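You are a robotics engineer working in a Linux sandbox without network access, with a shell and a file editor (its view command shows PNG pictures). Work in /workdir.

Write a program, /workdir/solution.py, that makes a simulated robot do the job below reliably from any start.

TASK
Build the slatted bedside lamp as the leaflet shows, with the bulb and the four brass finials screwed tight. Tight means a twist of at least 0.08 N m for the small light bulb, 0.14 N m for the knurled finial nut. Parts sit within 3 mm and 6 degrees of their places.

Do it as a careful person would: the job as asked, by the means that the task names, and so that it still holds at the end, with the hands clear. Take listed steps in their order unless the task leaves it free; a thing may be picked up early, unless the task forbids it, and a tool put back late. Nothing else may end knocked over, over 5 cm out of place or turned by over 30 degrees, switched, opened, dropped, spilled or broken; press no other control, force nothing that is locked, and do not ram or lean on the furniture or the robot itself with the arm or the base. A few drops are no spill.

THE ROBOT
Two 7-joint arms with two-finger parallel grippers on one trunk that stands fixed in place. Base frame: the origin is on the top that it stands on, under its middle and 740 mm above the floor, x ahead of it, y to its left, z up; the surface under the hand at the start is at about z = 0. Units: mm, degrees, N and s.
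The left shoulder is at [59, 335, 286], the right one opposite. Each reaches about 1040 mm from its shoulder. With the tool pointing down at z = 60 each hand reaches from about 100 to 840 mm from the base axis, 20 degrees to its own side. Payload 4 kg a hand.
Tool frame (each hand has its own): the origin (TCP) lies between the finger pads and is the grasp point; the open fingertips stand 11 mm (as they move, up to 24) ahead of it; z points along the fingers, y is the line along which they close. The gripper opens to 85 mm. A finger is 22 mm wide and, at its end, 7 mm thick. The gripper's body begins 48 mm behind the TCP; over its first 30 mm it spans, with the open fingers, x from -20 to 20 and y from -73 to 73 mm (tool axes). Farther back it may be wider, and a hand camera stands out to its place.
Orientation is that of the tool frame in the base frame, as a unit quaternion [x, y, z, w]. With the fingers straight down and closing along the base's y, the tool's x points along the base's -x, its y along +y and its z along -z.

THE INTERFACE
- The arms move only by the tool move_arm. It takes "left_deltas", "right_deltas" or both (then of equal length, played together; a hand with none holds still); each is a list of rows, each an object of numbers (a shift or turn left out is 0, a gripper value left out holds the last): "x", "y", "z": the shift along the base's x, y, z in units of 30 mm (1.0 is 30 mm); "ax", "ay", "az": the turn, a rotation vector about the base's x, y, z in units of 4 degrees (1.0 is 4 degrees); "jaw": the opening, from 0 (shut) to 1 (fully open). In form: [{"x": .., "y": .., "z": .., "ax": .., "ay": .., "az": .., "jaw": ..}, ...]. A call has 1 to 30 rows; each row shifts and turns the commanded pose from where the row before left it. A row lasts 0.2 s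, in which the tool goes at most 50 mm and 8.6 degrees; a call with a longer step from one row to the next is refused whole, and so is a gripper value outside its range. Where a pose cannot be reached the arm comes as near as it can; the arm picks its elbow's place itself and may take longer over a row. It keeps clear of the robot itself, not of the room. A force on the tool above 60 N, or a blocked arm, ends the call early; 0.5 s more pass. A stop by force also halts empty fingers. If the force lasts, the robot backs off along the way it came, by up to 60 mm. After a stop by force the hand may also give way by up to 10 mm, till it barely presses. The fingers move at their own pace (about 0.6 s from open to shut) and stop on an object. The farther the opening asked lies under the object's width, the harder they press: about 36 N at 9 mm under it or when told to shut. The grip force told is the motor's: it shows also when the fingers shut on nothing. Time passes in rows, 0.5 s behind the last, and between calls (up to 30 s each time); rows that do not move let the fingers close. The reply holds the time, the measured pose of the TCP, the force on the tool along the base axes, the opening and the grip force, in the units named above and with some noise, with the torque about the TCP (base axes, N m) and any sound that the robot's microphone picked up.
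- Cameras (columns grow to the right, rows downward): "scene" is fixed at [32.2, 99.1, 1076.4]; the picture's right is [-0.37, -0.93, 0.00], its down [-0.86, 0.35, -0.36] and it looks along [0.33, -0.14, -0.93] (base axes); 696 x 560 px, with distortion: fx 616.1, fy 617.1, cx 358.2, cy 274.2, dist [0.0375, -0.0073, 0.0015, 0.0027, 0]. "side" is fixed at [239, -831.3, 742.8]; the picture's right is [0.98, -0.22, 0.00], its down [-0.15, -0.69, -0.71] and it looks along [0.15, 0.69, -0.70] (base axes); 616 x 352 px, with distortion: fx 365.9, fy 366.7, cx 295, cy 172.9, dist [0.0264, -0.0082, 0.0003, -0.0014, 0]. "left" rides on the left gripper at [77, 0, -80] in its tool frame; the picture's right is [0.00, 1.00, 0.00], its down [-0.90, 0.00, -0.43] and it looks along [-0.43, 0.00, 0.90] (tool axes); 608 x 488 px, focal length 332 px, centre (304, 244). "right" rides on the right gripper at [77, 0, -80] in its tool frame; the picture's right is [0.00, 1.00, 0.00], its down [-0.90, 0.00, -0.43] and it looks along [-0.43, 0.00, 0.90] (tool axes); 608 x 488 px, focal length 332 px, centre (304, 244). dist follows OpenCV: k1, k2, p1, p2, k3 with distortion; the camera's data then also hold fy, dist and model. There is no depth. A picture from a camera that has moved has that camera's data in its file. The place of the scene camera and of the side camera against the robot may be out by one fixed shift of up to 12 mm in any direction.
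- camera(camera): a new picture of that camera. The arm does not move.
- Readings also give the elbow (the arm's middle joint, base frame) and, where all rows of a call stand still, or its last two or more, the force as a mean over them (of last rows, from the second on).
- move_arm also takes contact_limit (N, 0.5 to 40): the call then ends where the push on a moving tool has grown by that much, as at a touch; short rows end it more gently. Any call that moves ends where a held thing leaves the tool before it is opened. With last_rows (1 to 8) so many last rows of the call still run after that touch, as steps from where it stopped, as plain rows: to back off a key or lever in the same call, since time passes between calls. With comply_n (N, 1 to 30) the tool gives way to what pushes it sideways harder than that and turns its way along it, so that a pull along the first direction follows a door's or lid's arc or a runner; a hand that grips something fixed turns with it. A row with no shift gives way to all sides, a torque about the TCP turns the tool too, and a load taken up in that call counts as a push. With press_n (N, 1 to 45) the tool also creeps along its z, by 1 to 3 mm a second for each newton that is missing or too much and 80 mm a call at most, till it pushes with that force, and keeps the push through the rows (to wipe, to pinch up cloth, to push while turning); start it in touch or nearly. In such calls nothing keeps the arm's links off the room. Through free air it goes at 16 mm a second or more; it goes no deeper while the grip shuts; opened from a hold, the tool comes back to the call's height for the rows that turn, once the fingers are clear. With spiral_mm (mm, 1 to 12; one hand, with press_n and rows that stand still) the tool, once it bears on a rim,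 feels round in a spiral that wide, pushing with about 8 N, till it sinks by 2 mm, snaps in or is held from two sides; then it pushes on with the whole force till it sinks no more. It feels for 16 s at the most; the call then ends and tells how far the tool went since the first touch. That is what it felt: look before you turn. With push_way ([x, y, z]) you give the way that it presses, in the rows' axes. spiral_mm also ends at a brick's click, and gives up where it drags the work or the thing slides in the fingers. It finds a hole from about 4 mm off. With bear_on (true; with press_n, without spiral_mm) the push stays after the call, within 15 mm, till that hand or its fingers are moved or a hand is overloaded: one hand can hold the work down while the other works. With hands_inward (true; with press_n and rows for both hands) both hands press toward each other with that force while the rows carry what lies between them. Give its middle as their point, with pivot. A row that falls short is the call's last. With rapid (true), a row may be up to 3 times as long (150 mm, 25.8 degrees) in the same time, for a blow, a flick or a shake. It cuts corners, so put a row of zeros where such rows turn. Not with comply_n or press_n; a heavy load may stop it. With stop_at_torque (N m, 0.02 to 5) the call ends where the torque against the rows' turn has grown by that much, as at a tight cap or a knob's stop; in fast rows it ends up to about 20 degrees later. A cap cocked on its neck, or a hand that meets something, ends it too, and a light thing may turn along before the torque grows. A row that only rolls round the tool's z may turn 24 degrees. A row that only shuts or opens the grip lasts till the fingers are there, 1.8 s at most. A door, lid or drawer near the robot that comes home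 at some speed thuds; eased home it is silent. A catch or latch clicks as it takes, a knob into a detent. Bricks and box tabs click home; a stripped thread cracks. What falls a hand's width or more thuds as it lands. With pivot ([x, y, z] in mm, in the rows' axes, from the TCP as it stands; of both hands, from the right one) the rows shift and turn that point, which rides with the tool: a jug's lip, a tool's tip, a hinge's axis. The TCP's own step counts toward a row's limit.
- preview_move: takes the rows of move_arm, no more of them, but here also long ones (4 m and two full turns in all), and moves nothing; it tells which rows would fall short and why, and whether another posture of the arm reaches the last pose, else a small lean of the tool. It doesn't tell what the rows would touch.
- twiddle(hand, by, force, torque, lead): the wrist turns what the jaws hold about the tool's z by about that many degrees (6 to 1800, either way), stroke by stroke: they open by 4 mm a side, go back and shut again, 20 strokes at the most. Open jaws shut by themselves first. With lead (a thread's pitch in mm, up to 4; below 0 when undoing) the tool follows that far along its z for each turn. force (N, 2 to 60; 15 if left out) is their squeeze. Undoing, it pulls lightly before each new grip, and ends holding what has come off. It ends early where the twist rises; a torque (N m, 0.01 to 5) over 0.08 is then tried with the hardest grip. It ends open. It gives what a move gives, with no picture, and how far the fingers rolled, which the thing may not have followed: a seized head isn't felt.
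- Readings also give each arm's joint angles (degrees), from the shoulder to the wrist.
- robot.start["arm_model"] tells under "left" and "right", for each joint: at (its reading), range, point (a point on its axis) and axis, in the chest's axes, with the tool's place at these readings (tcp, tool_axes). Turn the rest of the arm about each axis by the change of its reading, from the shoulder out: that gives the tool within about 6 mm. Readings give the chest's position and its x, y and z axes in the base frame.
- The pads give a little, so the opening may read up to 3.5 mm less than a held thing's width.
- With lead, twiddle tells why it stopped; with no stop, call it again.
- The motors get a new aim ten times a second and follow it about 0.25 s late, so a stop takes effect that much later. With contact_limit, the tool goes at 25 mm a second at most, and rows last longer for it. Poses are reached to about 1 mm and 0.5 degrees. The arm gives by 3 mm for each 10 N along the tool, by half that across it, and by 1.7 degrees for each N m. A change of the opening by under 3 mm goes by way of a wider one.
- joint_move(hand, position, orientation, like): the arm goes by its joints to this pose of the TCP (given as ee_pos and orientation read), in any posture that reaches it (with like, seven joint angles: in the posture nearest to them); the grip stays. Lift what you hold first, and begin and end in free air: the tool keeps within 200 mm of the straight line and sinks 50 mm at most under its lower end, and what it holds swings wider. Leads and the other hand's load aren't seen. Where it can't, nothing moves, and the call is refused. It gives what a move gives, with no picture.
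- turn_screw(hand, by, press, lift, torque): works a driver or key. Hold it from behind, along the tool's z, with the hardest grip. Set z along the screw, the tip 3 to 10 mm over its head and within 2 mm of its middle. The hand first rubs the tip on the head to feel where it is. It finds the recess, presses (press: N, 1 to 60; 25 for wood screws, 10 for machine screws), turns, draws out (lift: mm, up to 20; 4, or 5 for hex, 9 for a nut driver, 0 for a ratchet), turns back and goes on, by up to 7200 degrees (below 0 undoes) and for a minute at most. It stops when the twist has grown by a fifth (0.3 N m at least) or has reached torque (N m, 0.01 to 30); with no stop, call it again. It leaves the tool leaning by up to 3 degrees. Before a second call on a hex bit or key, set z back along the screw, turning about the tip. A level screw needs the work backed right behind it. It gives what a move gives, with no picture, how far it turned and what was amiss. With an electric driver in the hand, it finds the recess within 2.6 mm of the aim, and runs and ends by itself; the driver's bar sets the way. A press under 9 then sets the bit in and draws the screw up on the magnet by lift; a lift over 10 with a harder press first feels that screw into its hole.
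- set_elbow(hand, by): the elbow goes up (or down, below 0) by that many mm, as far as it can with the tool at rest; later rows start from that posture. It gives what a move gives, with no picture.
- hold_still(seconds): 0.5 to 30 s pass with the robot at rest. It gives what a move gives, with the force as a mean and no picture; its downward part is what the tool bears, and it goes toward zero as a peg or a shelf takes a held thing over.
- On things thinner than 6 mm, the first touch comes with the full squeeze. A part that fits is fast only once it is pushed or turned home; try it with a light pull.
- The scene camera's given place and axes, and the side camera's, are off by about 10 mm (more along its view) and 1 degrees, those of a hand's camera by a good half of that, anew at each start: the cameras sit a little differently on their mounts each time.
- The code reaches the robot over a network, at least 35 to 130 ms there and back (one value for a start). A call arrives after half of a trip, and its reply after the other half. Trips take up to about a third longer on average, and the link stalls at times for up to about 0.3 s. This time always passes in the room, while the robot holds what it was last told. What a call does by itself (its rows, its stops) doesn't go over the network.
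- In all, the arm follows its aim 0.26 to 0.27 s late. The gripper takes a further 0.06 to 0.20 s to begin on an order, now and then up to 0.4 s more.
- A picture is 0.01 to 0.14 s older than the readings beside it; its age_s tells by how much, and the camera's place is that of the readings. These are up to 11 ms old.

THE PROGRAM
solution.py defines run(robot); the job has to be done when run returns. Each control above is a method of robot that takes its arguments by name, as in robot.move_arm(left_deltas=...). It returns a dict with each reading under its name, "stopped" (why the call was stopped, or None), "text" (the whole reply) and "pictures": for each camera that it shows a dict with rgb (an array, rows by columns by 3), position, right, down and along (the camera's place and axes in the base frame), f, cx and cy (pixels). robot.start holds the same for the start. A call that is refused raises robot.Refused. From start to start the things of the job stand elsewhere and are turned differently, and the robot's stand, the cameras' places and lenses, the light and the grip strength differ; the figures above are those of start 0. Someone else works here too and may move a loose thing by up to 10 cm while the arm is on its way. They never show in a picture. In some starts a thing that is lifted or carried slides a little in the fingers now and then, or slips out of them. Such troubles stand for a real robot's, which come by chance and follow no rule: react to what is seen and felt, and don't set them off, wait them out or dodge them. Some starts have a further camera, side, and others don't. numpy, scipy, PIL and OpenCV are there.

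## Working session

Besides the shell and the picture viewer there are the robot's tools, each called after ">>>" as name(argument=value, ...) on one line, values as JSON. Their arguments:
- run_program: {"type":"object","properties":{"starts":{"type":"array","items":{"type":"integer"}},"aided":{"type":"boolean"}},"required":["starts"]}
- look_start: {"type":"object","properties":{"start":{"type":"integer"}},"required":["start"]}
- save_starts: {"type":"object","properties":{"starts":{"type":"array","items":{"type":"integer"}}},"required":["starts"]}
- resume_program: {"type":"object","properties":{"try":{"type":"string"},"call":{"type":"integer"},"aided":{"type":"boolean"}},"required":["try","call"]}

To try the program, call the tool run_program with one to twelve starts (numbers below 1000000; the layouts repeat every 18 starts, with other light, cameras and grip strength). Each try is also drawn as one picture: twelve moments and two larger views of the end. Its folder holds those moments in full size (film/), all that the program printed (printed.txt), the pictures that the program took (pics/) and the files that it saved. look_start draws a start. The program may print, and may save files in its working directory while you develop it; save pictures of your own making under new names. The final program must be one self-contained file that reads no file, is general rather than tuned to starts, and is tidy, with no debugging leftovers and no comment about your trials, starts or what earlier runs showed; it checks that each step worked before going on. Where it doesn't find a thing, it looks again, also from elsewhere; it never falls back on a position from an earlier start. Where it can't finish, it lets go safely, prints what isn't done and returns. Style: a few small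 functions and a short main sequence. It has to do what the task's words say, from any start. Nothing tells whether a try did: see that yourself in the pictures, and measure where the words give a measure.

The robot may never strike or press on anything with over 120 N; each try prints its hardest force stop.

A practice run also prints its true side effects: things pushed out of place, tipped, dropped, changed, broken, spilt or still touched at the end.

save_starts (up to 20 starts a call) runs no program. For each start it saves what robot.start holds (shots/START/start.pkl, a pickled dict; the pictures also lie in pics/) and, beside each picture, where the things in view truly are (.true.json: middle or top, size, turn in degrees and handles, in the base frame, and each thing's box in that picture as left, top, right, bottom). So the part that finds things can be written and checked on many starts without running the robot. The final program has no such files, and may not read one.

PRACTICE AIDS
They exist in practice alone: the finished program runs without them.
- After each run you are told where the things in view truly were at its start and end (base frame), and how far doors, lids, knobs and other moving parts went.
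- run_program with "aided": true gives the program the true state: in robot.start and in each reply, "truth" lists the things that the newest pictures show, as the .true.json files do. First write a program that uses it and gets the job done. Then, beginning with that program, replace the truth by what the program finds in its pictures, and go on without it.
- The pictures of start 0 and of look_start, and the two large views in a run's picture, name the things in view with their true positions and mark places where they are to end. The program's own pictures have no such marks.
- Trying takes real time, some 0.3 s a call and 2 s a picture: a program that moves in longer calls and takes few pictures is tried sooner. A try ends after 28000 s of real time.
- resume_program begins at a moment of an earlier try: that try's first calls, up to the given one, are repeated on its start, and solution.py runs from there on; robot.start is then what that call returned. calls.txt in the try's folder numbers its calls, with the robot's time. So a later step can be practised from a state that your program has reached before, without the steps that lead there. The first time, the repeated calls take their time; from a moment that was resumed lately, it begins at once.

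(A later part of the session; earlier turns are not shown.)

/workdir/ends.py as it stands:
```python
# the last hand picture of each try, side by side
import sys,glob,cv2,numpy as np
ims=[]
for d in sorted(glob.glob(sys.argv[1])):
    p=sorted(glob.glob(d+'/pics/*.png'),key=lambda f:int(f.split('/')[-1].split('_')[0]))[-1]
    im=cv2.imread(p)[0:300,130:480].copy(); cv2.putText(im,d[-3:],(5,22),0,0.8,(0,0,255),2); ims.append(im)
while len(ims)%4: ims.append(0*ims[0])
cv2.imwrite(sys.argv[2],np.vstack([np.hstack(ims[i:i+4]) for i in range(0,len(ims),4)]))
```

>>> run_program(starts=[468,469,470,471,472,473,474,475,482,483,484,485])

```text
start 468: the program ran to its end; ended at 2075 s after 762 calls; force stops 0; side effects: none; picture: runs/053_start468/film.png
truly, at the start (base frame, mm): lamp base middle [299.0, -106.0, 75.0], turned -91.0 degrees; frosted sleeve middle [419.0, -409.0, 52.0], turned -51.0 degrees; walnut slat middle [261.0, 276.0, 11.0], turned 2.0 degrees; walnut slat middle [370.0, 118.0, 11.0], turned -2.0 degrees; maple slat middle [206.0, -358.0, 11.0], turned 3.0 degrees; maple slat middle [324.0, -504.0, 11.0], turned -21.0 degrees; walnut slat middle [358.0, 232.0, 11.0], turned 2.0 degrees; walnut slat middle [496.0, 304.0, 11.0], turned -93.0 degrees; maple slat middle [180.0, -222.0, 11.0], turned 1.0 degrees; maple slat middle [406.0, -240.0, 11.0], turned -12.0 degrees; walnut slat middle [252.0, 372.0, 11.0], turned -149.0 degrees; walnut slat middle [227.0, 37.0, 11.0], turned -26.0 degrees; small light bulb middle [620.0, -190.0, 39.0], turned -113.0 degrees; knurled finial nut middle [436.0, -175.0, 11.0], turned 123.0 degrees; knurled finial nut middle [494.0, -160.0, 11.0], turned 107.0 degrees; knurled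 finial nut middle [447.0, 187.0, 11.0], turned -140.0 degrees
truly, at the end (base frame, mm): lamp base middle [298.0, -108.0, 75.0], turned -90.0 degrees; frosted sleeve middle [299.0, -107.0, 82.0], turned -33.0 degrees; walnut slat middle [354.0, -108.0, 85.0], turned 90.0 degrees; walnut slat middle [242.0, -108.0, 41.0], turned -90.0 degrees; maple slat middle [298.0, -163.0, 107.0], turned 0.0 degrees; maple slat middle [298.0, -51.0, 107.0], turned 0.0 degrees; walnut slat middle [242.0, -107.0, 85.0], turned -90.0 degrees; walnut slat middle [353.0, -108.0, 129.0], turned -90.0 degrees; maple slat middle [298.0, -52.0, 63.0], turned 0.0 degrees; maple slat middle [298.0, -163.0, 63.0], turned 180.0 degrees; walnut slat middle [242.0, -107.0, 129.0], turned 89.0 degrees; walnut slat middle [354.0, -108.0, 41.0], turned -90.0 degrees; small light bulb middle [298.0, -108.0, 78.0], turned -121.0 degrees; knurled finial nut middle [241.0, -163.0, 151.0], turned 101.0 degrees; knurled finial nut middle [353.0, -164.0, 151.0], turned 55.0 degrees; knurled finial nut middle [354.0, -52.0, 151.0], turned 129.0 degrees

start 469: the program ran to its end; ended at 2401 s after 941 calls; force stops 0; side effects: none; picture: runs/053_start469/film.png
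truly, at the start (base frame, mm): lamp base middle [350.0, 71.0, 75.0], turned -14.0 degrees; frosted sleeve middle [421.0, -327.0, 52.0], turned -82.0 degrees; walnut slat middle [434.0, 472.0, 11.0], turned -87.0 degrees; walnut slat middle [204.0, 384.0, 11.0], turned 176.0 degrees; maple slat middle [246.0, -182.0, 11.0], turned 174.0 degrees; maple slat middle [455.0, -221.0, 11.0], turned 12.0 degrees; walnut slat middle [245.0, 314.0, 11.0], turned 178.0 degrees; walnut slat middle [516.0, 482.0, 11.0], turned 99.0 degrees; maple slat middle [217.0, 33.0, 11.0], turned 84.0 degrees; maple slat middle [321.0, -117.0, 11.0], turned 172.0 degrees; walnut slat middle [260.0, 245.0, 11.0], turned 2.0 degrees; walnut slat middle [492.0, 78.0, 11.0], turned 90.0 degrees; small light bulb middle [305.0, -330.0, 39.0], turned 136.0 degrees; knurled finial nut middle [511.0, 224.0, 11.0], turned 31.0 degrees; knurled finial nut middle [438.0, 324.0, 11.0], turned -107.0 degrees; knurled finial nut middle [172.0, 24.0, 11.0], turned 8.0 degrees
truly, at the end (base frame, mm): lamp base middle [350.0, 72.0, 75.0], turned -15.0 degrees; frosted sleeve middle [351.0, 72.0, 82.0], turned -8.0 degrees; walnut slat middle [365.0, 126.0, 129.0], turned 165.0 degrees; walnut slat middle [364.0, 127.0, 85.0], turned 165.0 degrees; maple slat middle [404.0, 57.0, 107.0], turned 75.0 degrees; maple slat middle [296.0, 87.0, 107.0], turned 75.0 degrees; walnut slat middle [336.0, 18.0, 85.0], turned 164.0 degrees; walnut slat middle [335.0, 18.0, 129.0], turned -15.0 degrees; maple slat middle [296.0, 87.0, 63.0], turned -105.0 degrees; maple slat middle [404.0, 58.0, 63.0], turned -105.0 degrees; walnut slat middle [336.0, 18.0, 41.0], turned -15.0 degrees; walnut slat middle [365.0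, 126.0, 41.0], turned 165.0 degrees; small light bulb middle [350.0, 72.0, 78.0], turned 63.0 degrees; knurled finial nut middle [389.0, 3.0, 151.0], turned 61.0 degrees; knurled finial nut middle [419.0, 111.0, 151.0], turned -156.0 degrees; knurled finial nut middle [281.0, 33.0, 151.0], turned 24.0 degrees
A step failed, as a part slipped out of the fingers.
A step failed, as the nut is not to be seen in its place.

start 470: the program ran to its end; ended at 3138 s after 1330 calls; force stops 0; side effects: none; picture: runs/053_start470/film.png
truly, at the start (base frame, mm): lamp base middle [330.0, -100.0, 75.0], turned -90.0 degrees; frosted sleeve middle [144.0, -214.0, 52.0], turned 109.0 degrees; walnut slat middle [220.0, 368.0, 11.0], turned -122.0 degrees; walnut slat middle [184.0, 173.0, 11.0], turned -171.0 degrees; maple slat middle [408.0, -451.0, 11.0], turned 89.0 degrees; maple slat middle [187.0, -368.0, 11.0], turned 75.0 degrees; walnut slat middle [355.0, 349.0, 11.0], turned -26.0 degrees; walnut slat middle [234.0, 243.0, 11.0], turned -173.0 degrees; maple slat middle [177.0, -40.0, 11.0], turned 69.0 degrees; maple slat middle [531.0, -192.0, 11.0], turned -104.0 degrees; walnut slat middle [431.0, 106.0, 11.0], turned 0.0 degrees; walnut slat middle [467.0, -138.0, 11.0], turned 87.0 degrees; small light bulb middle [289.0, -413.0, 39.0], turned 157.0 degrees; knurled finial nut middle [317.0, -226.0, 11.0], turned 102.0 degrees; knurled finial nut middle [357.0, -304.0, 11.0], turned -12.0 degrees; knurled finial nut middle [459.0, -3.0, 11.0], turned 43.0 degrees
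truly, at the end (base frame, mm): lamp base middle [329.0, -100.0, 75.0], turned -91.0 degrees; frosted sleeve middle [329.0, -100.0, 82.0], turned 14.0 degrees; walnut slat middle [273.0, -99.0, 129.0], turned -90.0 degrees; walnut slat middle [273.0, -99.0, 85.0], turned -90.0 degrees; maple slat middle [329.0, -44.0, 107.0], turned 179.0 degrees; maple slat middle [328.0, -155.0, 107.0], turned 179.0 degrees; walnut slat middle [384.0, -100.0, 129.0], turned 89.0 degrees; walnut slat middle [384.0, -101.0, 85.0], turned -91.0 degrees; maple slat middle [329.0, -44.0, 63.0], turned -1.0 degrees; maple slat middle [328.0, -156.0, 63.0], turned 179.0 degrees; walnut slat middle [273.0, -99.0, 41.0], turned -91.0 degrees; walnut slat middle [384.0, -100.0, 41.0], turned 89.0 degrees; small light bulb middle [329.0, -100.0, 78.0], turned 109.0 degrees; knurled finial nut middle [273.0, -44.0, 151.0], turned -110.0 degrees; knurled finial nut middle [384.0, -157.0, 151.0], turned -45.0 degrees; knurled finial nut middle [272.0, -156.0, 151.0], turned -21.0 degrees
A step failed, as a part slipped out of the fingers.
A step failed, as a part slipped out of the fingers.
A step failed, as a walnut has been moved out of sight.
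A step failed, as the nut does not screw home.

start 471: the program ran to its end; ended at 2395 s after 913 calls; force stops 0; side effects: none; picture: runs/053_start471/film.png
truly, at the start (base frame, mm): lamp base middle [280.0, -148.0, 75.0], turned 10.0 degrees; frosted sleeve middle [398.0, -574.0, 52.0], turned 173.0 degrees; walnut slat middle [538.0, -47.0, 11.0], turned 98.0 degrees; walnut slat middle [231.0, 310.0, 11.0], turned 108.0 degrees; maple slat middle [607.0, -446.0, 11.0], turned 9.0 degrees; maple slat middle [188.0, -463.0, 11.0], turned -8.0 degrees; walnut slat middle [322.0, 249.0, 11.0], turned 110.0 degrees; walnut slat middle [207.0, 109.0, 11.0], turned -165.0 degrees; maple slat middle [292.0, -326.0, 11.0], turned -178.0 degrees; maple slat middle [243.0, -270.0, 11.0], turned 2.0 degrees; walnut slat middle [268.0, 37.0, 11.0], turned 12.0 degrees; walnut slat middle [309.0, -20.0, 11.0], turned 2.0 degrees; small light bulb middle [531.0, -195.0, 39.0], turned -2.0 degrees; knurled finial nut middle [523.0, 260.0, 11.0], turned -102.0 degrees; knurled finial nut middle [443.0, -108.0, 11.0], turned -127.0 degrees; knurled finial nut middle [376.0, 54.0, 11.0], turned -75.0 degrees
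truly, at the end (base frame, mm): lamp base middle [280.0, -146.0, 75.0], turned 11.0 degrees; frosted sleeve middle [279.0, -147.0, 82.0], turned -148.0 degrees; walnut slat middle [290.0, -201.0, 85.0], turned -169.0 degrees; walnut slat middle [269.0, -91.0, 129.0], turned -169.0 degrees; maple slat middle [336.0, -136.0, 107.0], turned 101.0 degrees; maple slat middle [225.0, -156.0, 107.0], turned -79.0 degrees; walnut slat middle [290.0, -201.0, 129.0], turned -169.0 degrees; walnut slat middle [270.0, -91.0, 85.0], turned -169.0 degrees; maple slat middle [226.0, -156.0, 63.0], turned 101.0 degrees; maple slat middle [335.0, -136.0, 63.0], turned 101.0 degrees; walnut slat middle [270.0, -91.0, 41.0], turned 11.0 degrees; walnut slat middle [291.0, -202.0, 41.0], turned 11.0 degrees; small light bulb middle [280.0, -146.0, 78.0], turned -7.0 degrees; knurled finial nut middle [346.0, -191.0, 151.0], turned 97.0 degrees; knurled finial nut middle [325.0, -81.0, 151.0], turned -173.0 degrees; knurled finial nut middle [215.0, -102.0, 151.0], turned -141.0 degrees
A step failed, as a maple has been moved out of sight.

start 472: the program ran to its end; ended at 2033 s after 767 calls; force stops 0; side effects: none; picture: runs/053_start472/film.png
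truly, at the start (base frame, mm): lamp base middle [351.0, -92.0, 75.0], turned -96.0 degrees; frosted sleeve middle [649.0, -138.0, 52.0], turned 10.0 degrees; walnut slat middle [132.0, 119.0, 11.0], turned -163.0 degrees; walnut slat middle [372.0, 348.0, 11.0], turned 165.0 degrees; maple slat middle [337.0, -278.0, 11.0], turned 8.0 degrees; maple slat middle [261.0, -367.0, 11.0], turned -26.0 degrees; walnut slat middle [316.0, 228.0, 11.0], turned -5.0 degrees; walnut slat middle [352.0, 142.0, 11.0], turned -14.0 degrees; maple slat middle [650.0, -234.0, 11.0], turned -11.0 degrees; maple slat middle [244.0, -227.0, 11.0], turned 4.0 degrees; walnut slat middle [339.0, 51.0, 11.0], turned 161.0 degrees; walnut slat middle [511.0, -46.0, 11.0], turned 107.0 degrees; small light bulb middle [468.0, -375.0, 39.0], turned -79.0 degrees; knurled finial nut middle [456.0, 77.0, 11.0], turned -14.0 degrees; knurled finial nut middle [183.0, -123.0, 11.0], turned 171.0 degrees; knurled finial nut middle [485.0, 143.0, 11.0], turned -24.0 degrees
truly, at the end (base frame, mm): lamp base middle [351.0, -91.0, 75.0], turned -97.0 degrees; frosted sleeve middle [351.0, -90.0, 82.0], turned 158.0 degrees; walnut slat middle [406.0, -97.0, 85.0], turned -97.0 degrees; walnut slat middle [295.0, -84.0, 129.0], turned 83.0 degrees; maple slat middle [345.0, -147.0, 63.0], turned -6.0 degrees; maple slat middle [344.0, -147.0, 107.0], turned -7.0 degrees; walnut slat middle [406.0, -97.0, 129.0], turned -97.0 degrees; walnut slat middle [296.0, -85.0, 85.0], turned -97.0 degrees; maple slat middle [358.0, -35.0, 107.0], turned -7.0 degrees; maple slat middle [357.0, -35.0, 63.0], turned -7.0 degrees; walnut slat middle [406.0, -98.0, 41.0], turned 83.0 degrees; walnut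 slat middle [295.0, -85.0, 41.0], turned 83.0 degrees; small light bulb middle [351.0, -91.0, 78.0], turned 19.0 degrees; knurled finial nut middle [289.0, -140.0, 151.0], turned -99.0 degrees; knurled finial nut middle [302.0, -29.0, 151.0], turned 106.0 degrees; knurled finial nut middle [400.0, -153.0, 151.0], turned -134.0 degrees
A step failed, as a part slipped out of the fingers.

start 473: the program ran to its end; ended at 2108 s after 820 calls; force stops 0; side effects: none; picture: runs/053_start473/film.png
truly, at the start (base frame, mm): lamp base middle [366.0, -18.0, 75.0], turned -82.0 degrees; frosted sleeve middle [237.0, -179.0, 52.0], turned 40.0 degrees; walnut slat middle [381.0, 401.0, 11.0], turned -99.0 degrees; walnut slat middle [261.0, 309.0, 11.0], turned -4.0 degrees; maple slat middle [368.0, -486.0, 11.0], turned -116.0 degrees; maple slat middle [477.0, -315.0, 11.0], turned -15.0 degrees; walnut slat middle [295.0, 236.0, 11.0], turned -21.0 degrees; walnut slat middle [423.0, 144.0, 11.0], turned 174.0 degrees; maple slat middle [515.0, -8.0, 11.0], turned -98.0 degrees; maple slat middle [567.0, -179.0, 11.0], turned -29.0 degrees; walnut slat middle [143.0, 27.0, 11.0], turned -171.0 degrees; walnut slat middle [490.0, 370.0, 11.0], turned -147.0 degrees; small light bulb middle [339.0, -337.0, 39.0], turned -96.0 degrees; knurled finial nut middle [455.0, 190.0, 11.0], turned 100.0 degrees; knurled finial nut middle [538.0, 125.0, 11.0], turned 83.0 degrees; knurled finial nut middle [191.0, -56.0, 11.0], turned 30.0 degrees
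truly, at the end (base frame, mm): lamp base middle [368.0, -18.0, 75.0], turned -82.0 degrees; frosted sleeve middle [367.0, -18.0, 82.0], turned 3.0 degrees; walnut slat middle [312.0, -26.0, 129.0], turned 99.0 degrees; walnut slat middle [423.0, -9.0, 85.0], turned -81.0 degrees; maple slat middle [359.0, 38.0, 107.0], turned 9.0 degrees; maple slat middle [375.0, -73.0, 107.0], turned 8.0 degrees; walnut slat middle [312.0, -25.0, 85.0], turned -82.0 degrees; walnut slat middle [423.0, -9.0, 41.0], turned 99.0 degrees; maple slat middle [360.0, 38.0, 63.0], turned -171.0 degrees; maple slat middle [375.0, -73.0, 63.0], turned 9.0 degrees; walnut slat middle [312.0, -26.0, 41.0], turned 98.0 degrees; walnut slat middle [422.0, -9.0, 129.0], turned 98.0 degrees; small light bulb middle [368.0, -18.0, 78.0], turned -94.0 degrees; knurled finial nut middle [431.0, -65.0, 151.0], turned 7.0 degrees; knurled finial nut middle [320.0, -81.0, 151.0], turned 149.0 degrees; knurled finial nut middle [304.0, 30.0, 151.0], turned 40.0 degrees
A step failed, as the nut is not to be seen in its place.

start 474: the program ran to its end; ended at 1986 s after 968 calls; force stops 0; side effects: none; picture: runs/053_start474/film.png
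truly, at the start (base frame, mm): lamp base middle [368.0, -228.0, 75.0], turned -179.0 degrees; frosted sleeve middle [375.0, -636.0, 52.0], turned -154.0 degrees; walnut slat middle [214.0, 218.0, 11.0], turned -142.0 degrees; walnut slat middle [428.0, 155.0, 11.0], turned -137.0 degrees; maple slat middle [519.0, -592.0, 11.0], turned -75.0 degrees; maple slat middle [556.0, -355.0, 11.0], turned -157.0 degrees; walnut slat middle [399.0, 44.0, 11.0], turned 178.0 degrees; walnut slat middle [269.0, -13.0, 11.0], turned 2.0 degrees; maple slat middle [294.0, -469.0, 11.0], turned -172.0 degrees; maple slat middle [168.0, -601.0, 11.0], turned -155.0 degrees; walnut slat middle [229.0, -67.0, 11.0], turned 8.0 degrees; walnut slat middle [187.0, -250.0, 11.0], turned 46.0 degrees; small light bulb middle [548.0, -452.0, 39.0], turned -47.0 degrees; knurled finial nut middle [494.0, -114.0, 11.0], turned -10.0 degrees; knurled finial nut middle [540.0, -258.0, 11.0], turned -161.0 degrees; knurled finial nut middle [531.0, 99.0, 11.0], turned -46.0 degrees
truly, at the end (base frame, mm): lamp base middle [368.0, -228.0, 75.0], turned -179.0 degrees; frosted sleeve middle [375.0, -636.0, 52.0], turned -154.0 degrees; walnut slat middle [214.0, 218.0, 11.0], turned -142.0 degrees; walnut slat middle [428.0, 155.0, 11.0], turned -137.0 degrees; maple slat middle [519.0, -592.0, 11.0], turned -75.0 degrees; maple slat middle [556.0, -355.0, 11.0], turned -157.0 degrees; walnut slat middle [399.0, 44.0, 11.0], turned 178.0 degrees; walnut slat middle [269.0, -13.0, 11.0], turned 2.0 degrees; maple slat middle [294.0, -469.0, 11.0], turned -172.0 degrees; maple slat middle [168.0, -601.0, 11.0], turned -155.0 degrees; walnut slat middle [229.0, -67.0, 11.0], turned 8.0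 degrees; walnut slat middle [187.0, -250.0, 11.0], turned 46.0 degrees; small light bulb middle [499.0, -500.0, 16.0], turned 92.0 degrees; knurled finial nut middle [494.0, -114.0, 11.0], turned -10.0 degrees; knurled finial nut middle [540.0, -258.0, 11.0], turned -161.0 degrees; knurled finial nut middle [531.0, 99.0, 11.0], turned -46.0 degrees
A step failed, as a bulb has been moved out of sight.
A step failed, as a part slipped out of the fingers.
A step failed, as the fingers missed the bulb.
A step failed, as the fingers missed the bulb.
A step failed, as the fingers missed the bulb.
A step failed, as the fingers missed the bulb.
A step failed, as the fingers missed the bulb.
Stopped, as the fingers missed the bulb. Not mounted: bulb, sleeve, walnut, walnut, maple, maple, walnut, walnut, maple, maple, walnut, walnut, nut, nut, nut, nut

start 475: the program ran to its end; ended at 3973 s after 1705 calls; force stops 0; side effects: none; picture: runs/053_start475/film.png
truly, at the start (base frame, mm): lamp base middle [339.0, -97.0, 75.0], turned -94.0 degrees; frosted sleeve middle [509.0, -364.0, 52.0], turned 41.0 degrees; walnut slat middle [443.0, 290.0, 11.0], turned 139.0 degrees; walnut slat middle [205.0, 258.0, 11.0], turned -5.0 degrees; maple slat middle [276.0, -403.0, 11.0], turned 0.0 degrees; maple slat middle [282.0, -303.0, 11.0], turned -28.0 degrees; walnut slat middle [473.0, -23.0, 11.0], turned -75.0 degrees; walnut slat middle [350.0, 174.0, 11.0], turned -9.0 degrees; maple slat middle [291.0, -483.0, 11.0], turned 3.0 degrees; maple slat middle [178.0, -119.0, 11.0], turned -53.0 degrees; walnut slat middle [53.0, 86.0, 11.0], turned 2.0 degrees; walnut slat middle [194.0, 41.0, 11.0], turned -7.0 degrees; small light bulb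 middle [149.0, -269.0, 39.0], turned -33.0 degrees; knurled finial nut middle [289.0, 369.0, 11.0], turned -19.0 degrees; knurled finial nut middle [396.0, 66.0, 11.0], turned 100.0 degrees; knurled finial nut middle [290.0, 320.0, 11.0], turned 105.0 degrees
truly, at the end (base frame, mm): lamp base middle [340.0, -98.0, 75.0], turned -93.0 degrees; frosted sleeve middle [341.0, -98.0, 82.0], turned 42.0 degrees; walnut slat middle [285.0, -95.0, 129.0], turned 86.0 degrees; walnut slat middle [396.0, -102.0, 129.0], turned 87.0 degrees; maple slat middle [337.0, -154.0, 107.0], turned -4.0 degrees; maple slat middle [337.0, -154.0, 63.0], turned 176.0 degrees; walnut slat middle [397.0, -102.0, 41.0], turned -94.0 degrees; walnut slat middle [285.0, -95.0, 85.0], turned -94.0 degrees; maple slat middle [344.0, -43.0, 107.0], turned -4.0 degrees; maple slat middle [344.0, -43.0, 63.0], turned -3.0 degrees; walnut slat middle [396.0, -102.0, 85.0], turned -94.0 degrees; walnut slat middle [284.0, -95.0, 41.0], turned -93.0 degrees; small light bulb middle [340.0, -98.0, 78.0], turned -82.0 degrees; knurled finial nut middle [393.0, -158.0, 151.0], turned 126.0 degrees; knurled finial nut middle [288.0, -39.0, 151.0], turned 35.0 degrees; knurled finial nut middle [281.0, -151.0, 151.0], turned -3.0 degrees
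A step failed, as the arm fell short.
A step failed, as a bulb has been moved out of sight.
A step failed, as the fingers missed the bulb.
A step failed, as the fingers missed the bulb.
A step failed, as the bulb does not go into its place.

start 482: the program ran to its end; ended at 1896 s after 695 calls; force stops 0; side effects: none; picture: runs/053_start482/film.png
truly, at the start (base frame, mm): lamp base middle [382.0, 40.0, 75.0], turned 172.0 degrees; frosted sleeve middle [147.0, -199.0, 52.0], turned 163.0 degrees; walnut slat middle [357.0, 438.0, 11.0], turned -175.0 degrees; walnut slat middle [402.0, 370.0, 11.0], turned 0.0 degrees; maple slat middle [316.0, -135.0, 11.0], turned -42.0 degrees; maple slat middle [368.0, -343.0, 11.0], turned -62.0 degrees; walnut slat middle [277.0, 275.0, 11.0], turned 1.0 degrees; walnut slat middle [283.0, 202.0, 11.0], turned 19.0 degrees; maple slat middle [196.0, 65.0, 11.0], turned 83.0 degrees; maple slat middle [410.0, -162.0, 11.0], turned -83.0 degrees; walnut slat middle [539.0, 321.0, 11.0], turned 82.0 degrees; walnut slat middle [553.0, -3.0, 11.0], turned -63.0 degrees; small light bulb middle [524.0, -262.0, 39.0], turned 58.0 degrees; knurled finial nut middle [195.0, 460.0, 11.0], turned 0.0 degrees; knurled finial nut middle [396.0, 294.0, 11.0], turned 127.0 degrees; knurled finial nut middle [424.0, 180.0, 11.0], turned -167.0 degrees
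truly, at the end (base frame, mm): lamp base middle [383.0, 39.0, 75.0], turned 172.0 degrees; frosted sleeve middle [384.0, 39.0, 82.0], turned -136.0 degrees; walnut slat middle [375.0, -17.0, 129.0], turned 173.0 degrees; walnut slat middle [391.0, 94.0, 129.0], turned -8.0 degrees; maple slat middle [327.0, 46.0, 63.0], turned 82.0 degrees; maple slat middle [328.0, 46.0, 107.0], turned 82.0 degrees; walnut slat middle [375.0, -17.0, 85.0], turned -8.0 degrees; walnut slat middle [375.0, -16.0, 41.0], turned -8.0 degrees; maple slat middle [439.0, 32.0, 63.0], turned 82.0 degrees; maple slat middle [438.0, 31.0, 107.0], turned -98.0 degrees; walnut slat middle [391.0, 95.0, 85.0], turned -8.0 degrees; walnut slat middle [391.0, 94.0, 41.0], turned -8.0 degrees; small light bulb middle [383.0, 39.0, 78.0], turned 128.0 degrees; knurled finial nut middle [335.0, 102.0, 151.0], turned -102.0 degrees; knurled finial nut middle [446.0, 87.0, 151.0], turned 97.0 degrees; knurled finial nut middle [320.0, -9.0, 151.0], turned -163.0 degrees

start 483: the program ran to its end; ended at 1972 s after 718 calls; force stops 0; side effects: none; picture: runs/053_start483/film.png
truly, at the start (base frame, mm): lamp base middle [352.0, -87.0, 75.0], turned 4.0 degrees; frosted sleeve middle [413.0, -378.0, 52.0], turned -59.0 degrees; walnut slat middle [395.0, 195.0, 11.0], turned 176.0 degrees; walnut slat middle [423.0, 360.0, 11.0], turned -169.0 degrees; maple slat middle [575.0, -345.0, 11.0], turned -159.0 degrees; maple slat middle [272.0, -290.0, 11.0], turned -162.0 degrees; walnut slat middle [269.0, 290.0, 11.0], turned -166.0 degrees; walnut slat middle [535.0, -78.0, 11.0], turned 175.0 degrees; maple slat middle [177.0, -27.0, 11.0], turned 81.0 degrees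; maple slat middle [193.0, -411.0, 11.0], turned 2.0 degrees; walnut slat middle [348.0, 146.0, 11.0], turned 7.0 degrees; walnut slat middle [319.0, 66.0, 11.0], turned -17.0 degrees; small light bulb middle [570.0, -236.0, 39.0], turned 91.0 degrees; knurled finial nut middle [520.0, 238.0, 11.0], turned 72.0 degrees; knurled finial nut middle [190.0, 230.0, 11.0], turned 89.0 degrees; knurled finial nut middle [520.0, 65.0, 11.0], turned -148.0 degrees
truly, at the end (base frame, mm): lamp base middle [352.0, -89.0, 75.0], turned 1.0 degrees; frosted sleeve middle [351.0, -88.0, 82.0], turned -60.0 degrees; walnut slat middle [353.0, -145.0, 85.0], turned -179.0 degrees; walnut slat middle [351.0, -33.0, 129.0], turned -179.0 degrees; maple slat middle [296.0, -90.0, 107.0], turned -89.0 degrees; maple slat middle [296.0, -90.0, 63.0], turned 91.0 degrees; walnut slat middle [353.0, -144.0, 129.0], turned -179.0 degrees; walnut slat middle [351.0, -33.0, 41.0], turned -179.0 degrees; maple slat middle [408.0, -88.0, 63.0], turned 91.0 degrees; maple slat middle [407.0, -87.0, 107.0], turned -89.0 degrees; walnut slat middle [351.0, -33.0, 85.0], turned 1.0 degrees; walnut slat middle [353.0, -144.0, 41.0], turned 1.0 degrees; small light bulb middle [352.0, -89.0, 78.0], turned 88.0 degrees; knurled finial nut middle [409.0, -144.0, 151.0], turned 5.0 degrees; knurled finial nut middle [297.0, -146.0, 151.0], turned -2.0 degrees; knurled finial nut middle [295.0, -34.0, 151.0], turned 145.0 degrees

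start 484: the program ran to its end; ended at 2128 s after 828 calls; force stops 0; side effects: none; picture: runs/053_start484/film.png
truly, at the start (base frame, mm): lamp base middle [379.0, -194.0, 75.0], turned 43.0 degrees; frosted sleeve middle [244.0, -558.0, 52.0], turned -151.0 degrees; walnut slat middle [253.0, 276.0, 11.0], turned 178.0 degrees; walnut slat middle [146.0, 133.0, 11.0], turned 147.0 degrees; maple slat middle [482.0, -537.0, 11.0], turned 2.0 degrees; maple slat middle [295.0, -422.0, 11.0], turned -16.0 degrees; walnut slat middle [424.0, 137.0, 11.0], turned 89.0 degrees; walnut slat middle [305.0, 103.0, 11.0], turned -24.0 degrees; maple slat middle [330.0, -345.0, 11.0], turned 3.0 degrees; maple slat middle [576.0, -263.0, 11.0], turned 106.0 degrees; walnut slat middle [364.0, 24.0, 11.0], turned 6.0 degrees; walnut slat middle [285.0, -45.0, 11.0], turned -178.0 degrees; small light bulb middle [537.0, -450.0, 39.0], turned 18.0 degrees; knurled finial nut middle [472.0, 126.0, 11.0], turned -10.0 degrees; knurled finial nut middle [341.0, 344.0, 11.0], turned 119.0 degrees; knurled finial nut middle [455.0, -36.0, 11.0], turned 162.0 degrees
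truly, at the end (base frame, mm): lamp base middle [377.0, -193.0, 75.0], turned 41.0 degrees; frosted sleeve middle [378.0, -193.0, 82.0], turned -60.0 degrees; walnut slat middle [341.0, -151.0, 129.0], turned -140.0 degrees; walnut slat middle [413.0, -236.0, 129.0], turned 41.0 degrees; maple slat middle [420.0, -156.0, 107.0], turned -50.0 degrees; maple slat middle [335.0, -229.0, 107.0], turned -49.0 degrees; walnut slat middle [414.0, -236.0, 85.0], turned 40.0 degrees; walnut slat middle [342.0, -150.0, 85.0], turned -140.0 degrees; maple slat middle [420.0, -157.0, 63.0], turned -50.0 degrees; maple slat middle [335.0, -229.0, 63.0], turned 130.0 degrees; walnut slat middle [341.0, -150.0, 41.0], turned -140.0 degrees; walnut slat middle [414.0, -236.0, 41.0], turned -139.0 degrees; small light bulb middle [377.0, -193.0, 78.0], turned 64.0 degrees; knurled finial nut middle [299.0, -187.0, 151.0], turned -62.0 degrees; knurled finial nut middle [456.0, -199.0, 151.0], turned -20.0 degrees; knurled finial nut middle [384.0, -114.0, 151.0], turned 128.0 degrees
A step failed, as a part slipped out of the fingers.

start 485: the program ran to its end; ended at 2350 s after 953 calls; force stops 0; side effects: none; picture: runs/053_start485/film.png
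truly, at the start (base frame, mm): lamp base middle [358.0, -283.0, 75.0], turned -1.0 degrees; frosted sleeve middle [554.0, -567.0, 52.0], turned -81.0 degrees; walnut slat middle [445.0, 205.0, 11.0], turned 124.0 degrees; walnut slat middle [243.0, 89.0, 11.0], turned -11.0 degrees; maple slat middle [145.0, -508.0, 11.0], turned -34.0 degrees; maple slat middle [263.0, -656.0, 11.0], turned 52.0 degrees; walnut slat middle [310.0, 226.0, 11.0], turned 96.0 degrees; walnut slat middle [357.0, -13.0, 11.0], turned -2.0 degrees; maple slat middle [257.0, -410.0, 11.0], turned -1.0 degrees; maple slat middle [318.0, -489.0, 11.0], turned 23.0 degrees; walnut slat middle [294.0, -147.0, 11.0], turned 12.0 degrees; walnut slat middle [181.0, -67.0, 11.0], turned -11.0 degrees; small light bulb middle [494.0, -367.0, 39.0], turned 16.0 degrees; knurled finial nut middle [487.0, -100.0, 11.0], turned -15.0 degrees; knurled finial nut middle [370.0, 27.0, 11.0], turned 58.0 degrees; knurled finial nut middle [499.0, 8.0, 11.0], turned 12.0 degrees
truly, at the end (base frame, mm): lamp base middle [357.0, -283.0, 75.0], turned -1.0 degrees; frosted sleeve middle [356.0, -283.0, 82.0], turned -57.0 degrees; walnut slat middle [359.0, -227.0, 129.0], turned -1.0 degrees; walnut slat middle [359.0, -227.0, 85.0], turned -1.0 degrees; maple slat middle [413.0, -284.0, 107.0], turned 89.0 degrees; maple slat middle [301.0, -282.0, 107.0], turned -91.0 degrees; walnut slat middle [356.0, -339.0, 129.0], turned -1.0 degrees; walnut slat middle [356.0, -339.0, 41.0], turned -1.0 degrees; maple slat middle [301.0, -281.0, 63.0], turned 89.0 degrees; maple slat middle [413.0, -283.0, 63.0], turned 89.0 degrees; walnut slat middle [359.0, -227.0, 41.0], turned -1.0 degrees; walnut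 slat middle [356.0, -339.0, 85.0], turned -1.0 degrees; small light bulb middle [357.0, -283.0, 78.0], turned 18.0 degrees; knurled finial nut middle [412.0, -340.0, 151.0], turned -68.0 degrees; knurled finial nut middle [414.0, -228.0, 151.0], turned -17.0 degrees; knurled finial nut middle [302.0, -225.0, 151.0], turned -68.0 degrees
A step failed, as a walnut has been moved out of sight.
A step failed, as a part slipped out of the fingers.
```

```bash
cd /workdir && ls runs/053_start474/pics | wc -l && ls runs/053_start474/pics | grep png | tail -30 | tr '\n' ' '; tail -60 runs/053_start474/calls.txt | tr '\n' ';'; python ends.py 'runs/053*' v/ends53.png
```

```text
476
882_right.png 888_right.png 892_right.png 907_left.png 910_left.png 913_left.png 916_left.png 919_left.png 922_left.png 925_left.png 928_left.png 931_left.png 934_left.png 937_left.png 940_left.png 945_right.png 949_right.png 952_right.png 955_right.png 958_right.png 961_right.png 964_right.png 967_right.png 970_right.png 973_right.png 976_right.png 979_right.png 984_right.png 989_right.png 994_right.png 909 1862.6 s joint_move;910 1863.4 s move_arm;911 1863.5 s camera;912 1866.2 s joint_move;913 1867.0 s move_arm;914 1867.1 s camera;915 1869.8 s joint_move;916 1870.7 s move_arm;917 1870.8 s camera;918 1880.2 s move_arm;919 1883.7 s joint_move;920 1889.3 s move_arm;921 1890.1 s move_arm;922 1890.2 s camera;923 1891.5 s move_arm;924 1895.6 s joint_move;925 1901.2 s move_arm;926 1902.1 s move_arm;927 1902.2 s camera;928 1903.4 s move_arm;929 1906.8 s joint_move;930 1912.4 s move_arm;931 1913.3 s move_arm;932 1913.3 s camera;933 1914.6 s move_arm;934 1918.0 s joint_move;935 1923.8 s move_arm;936 1924.7 s move_arm;937 1924.8 s camera;938 1926.0 s move_arm;939 1929.4 s joint_move;940 1935.2 s move_arm;941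 1936.0 s move_arm;942 1936.1 s camera;943 1937.4 s move_arm;944 1941.1 s joint_move;945 1946.8 s move_arm;946 1947.6 s move_arm;947 1947.7 s camera;948 1952.8 s move_arm;949 1954.0 s move_arm;950 1957.6 s joint_move;951 1964.3 s move_arm;952 1965.1 s move_arm;953 1965.2 s camera;954 1968.3 s move_arm;955 1969.1 s move_arm;956 1969.2 s camera;957 1971.8 s move_arm;958 1972.8 s move_arm;959 1973.9 s move_arm;960 1974.7 s move_arm;961 1975.9 s move_arm;962 1976.7 s move_arm;963 1977.8 s move_arm;964 1979.2 s move_arm;965 1980.4 s move_arm;966 1981.8 s joint_move;967 1983.5 s move_arm;968 1985.7 s joint_move;
```

View /workdir/runs/053_start474/film.png

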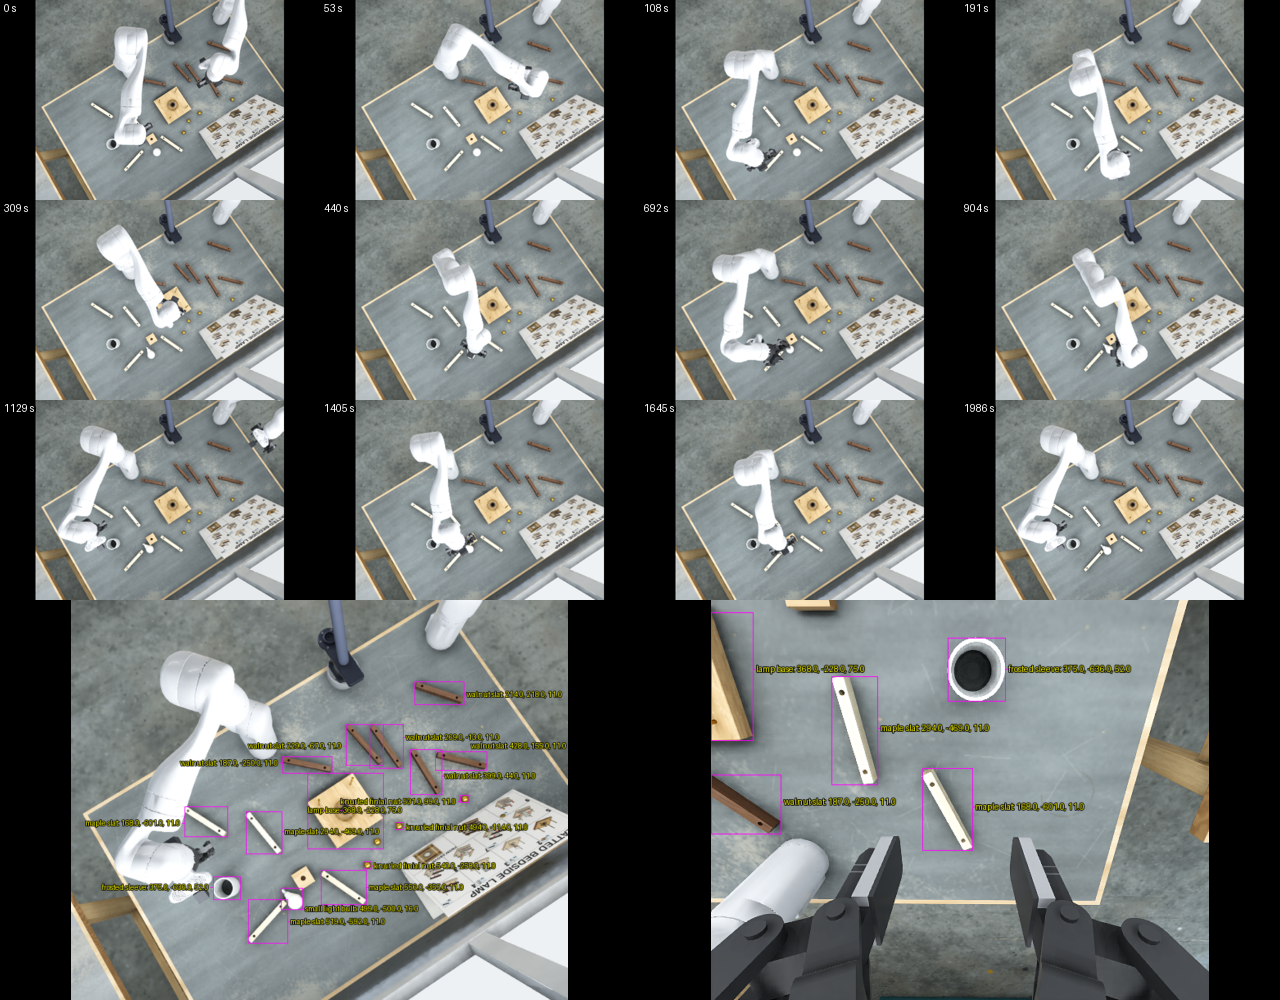

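View /workdir/v/ends53.png

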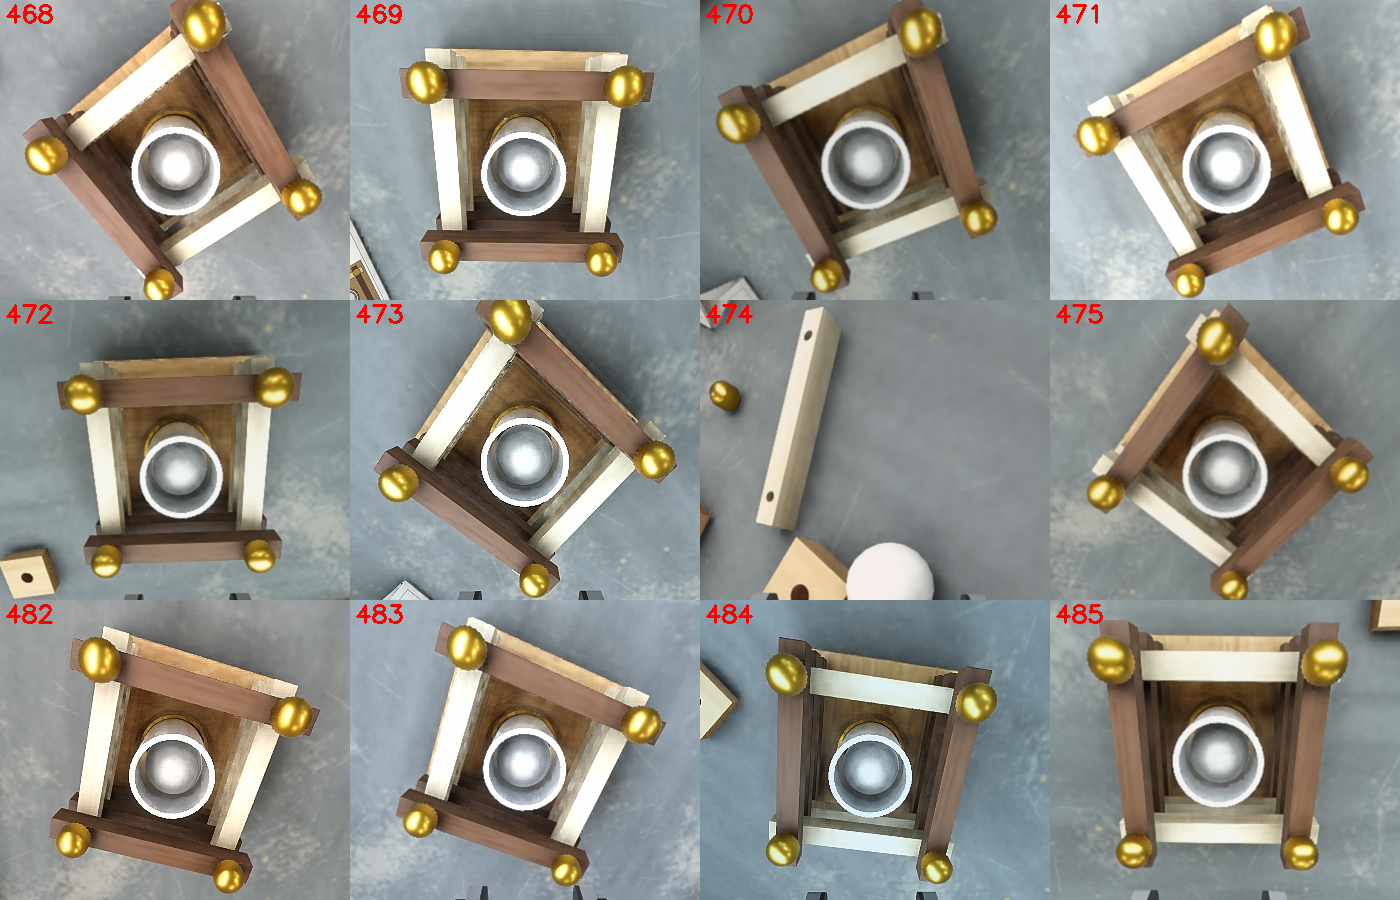

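```bash
cd /workdir && cat > miss.py <<'EOF'
import sys,glob,cv2,numpy as np,json
d=sys.argv[1]
calls=[l.split() for l in open(d+'/calls.txt')]
# camera calls followed by a long run of move_arm: the last look before a grasp
cams=[i for i,c in enumerate(calls) if c[3]=='camera']
pics=sorted([p for p in glob.glob(d+'/pics/*.png')],key=lambda f:int(f.split('/')[-1].split('_')[0]))
pics=[p for p in pics if int(p.split('/')[-1].split('_')[0])>0]
print(len(cams),len(pics))
ims=[]
for k,i in enumerate(cams):
    if all(c[3]=='move_arm' for c in calls[i+1:i+7]) and float(calls[i][1])<float(sys.argv[3]):
        print(calls[i],pics[k]); im=cv2.imread(pics[k]); cv2.putText(im,calls[i][0]+' '+calls[i][1],(5,22),0,0.8,(0,0,255),2); ims.append(cv2.resize(im,None,fx=.75,fy=.75))
while len(ims)%3: ims.append(0*ims[0])
cv2.imwrite(sys.argv[2],np.vstack([np.hstack(ims[i:i+3]) for i in range(0,len(ims),3)]))
EOF
python miss.py runs/053_start474 v/miss474.png 3000;  python miss.py runs/053_start475 v/miss475.png 1900
```

```text
234 234
['205', '465.5', 's', 'camera'] runs/053_start474/pics/242_right.png
['332', '703.4', 's', 'camera'] runs/053_start474/pics/376_right.png
['519', '1106.6', 's', 'camera'] runs/053_start474/pics/571_right.png
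['706', '1499.7', 's', 'camera'] runs/053_start474/pics/764_right.png
['831', '1734.3', 's', 'camera'] runs/053_start474/pics/892_right.png
['956', '1969.2', 's', 'camera'] runs/053_start474/pics/1019_right.png
304 304
['110', '219.3', 's', 'camera'] runs/053_start475/pics/134_left.png
['123', '239.8', 's', 'camera'] runs/053_start475/pics/149_left.png
['276', '545.6', 's', 'camera'] runs/053_start475/pics/316_right.png
['418', '829.1', 's', 'camera'] runs/053_start475/pics/466_left.png
['561', '1121.3', 's', 'camera'] runs/053_start475/pics/614_right.png
['612', '1244.6', 's', 'camera'] runs/053_start475/pics/667_left.png
['623', '1274.2', 's', 'camera'] runs/053_start475/pics/679_left.png
['667', '1385.1', 's', 'camera'] runs/053_start475/pics/724_left.png
['680', '1401.3', 's', 'camera'] runs/053_start475/pics/737_left.png
['696', '1437.2', 's', 'camera'] runs/053_start475/pics/754_left.png
['712', '1469.5', 's', 'camera'] runs/053_start475/pics/770_left.png
['732', '1513.6', 's', 'camera'] runs/053_start475/pics/791_left.png
['853', '1753.3', 's', 'camera'] runs/053_start475/pics/915_right.png
['904', '1877.8', 's', 'camera'] runs/053_start475/pics/967_left.png
['917', '1894.9', 's', 'camera'] runs/053_start475/pics/980_left.png
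```

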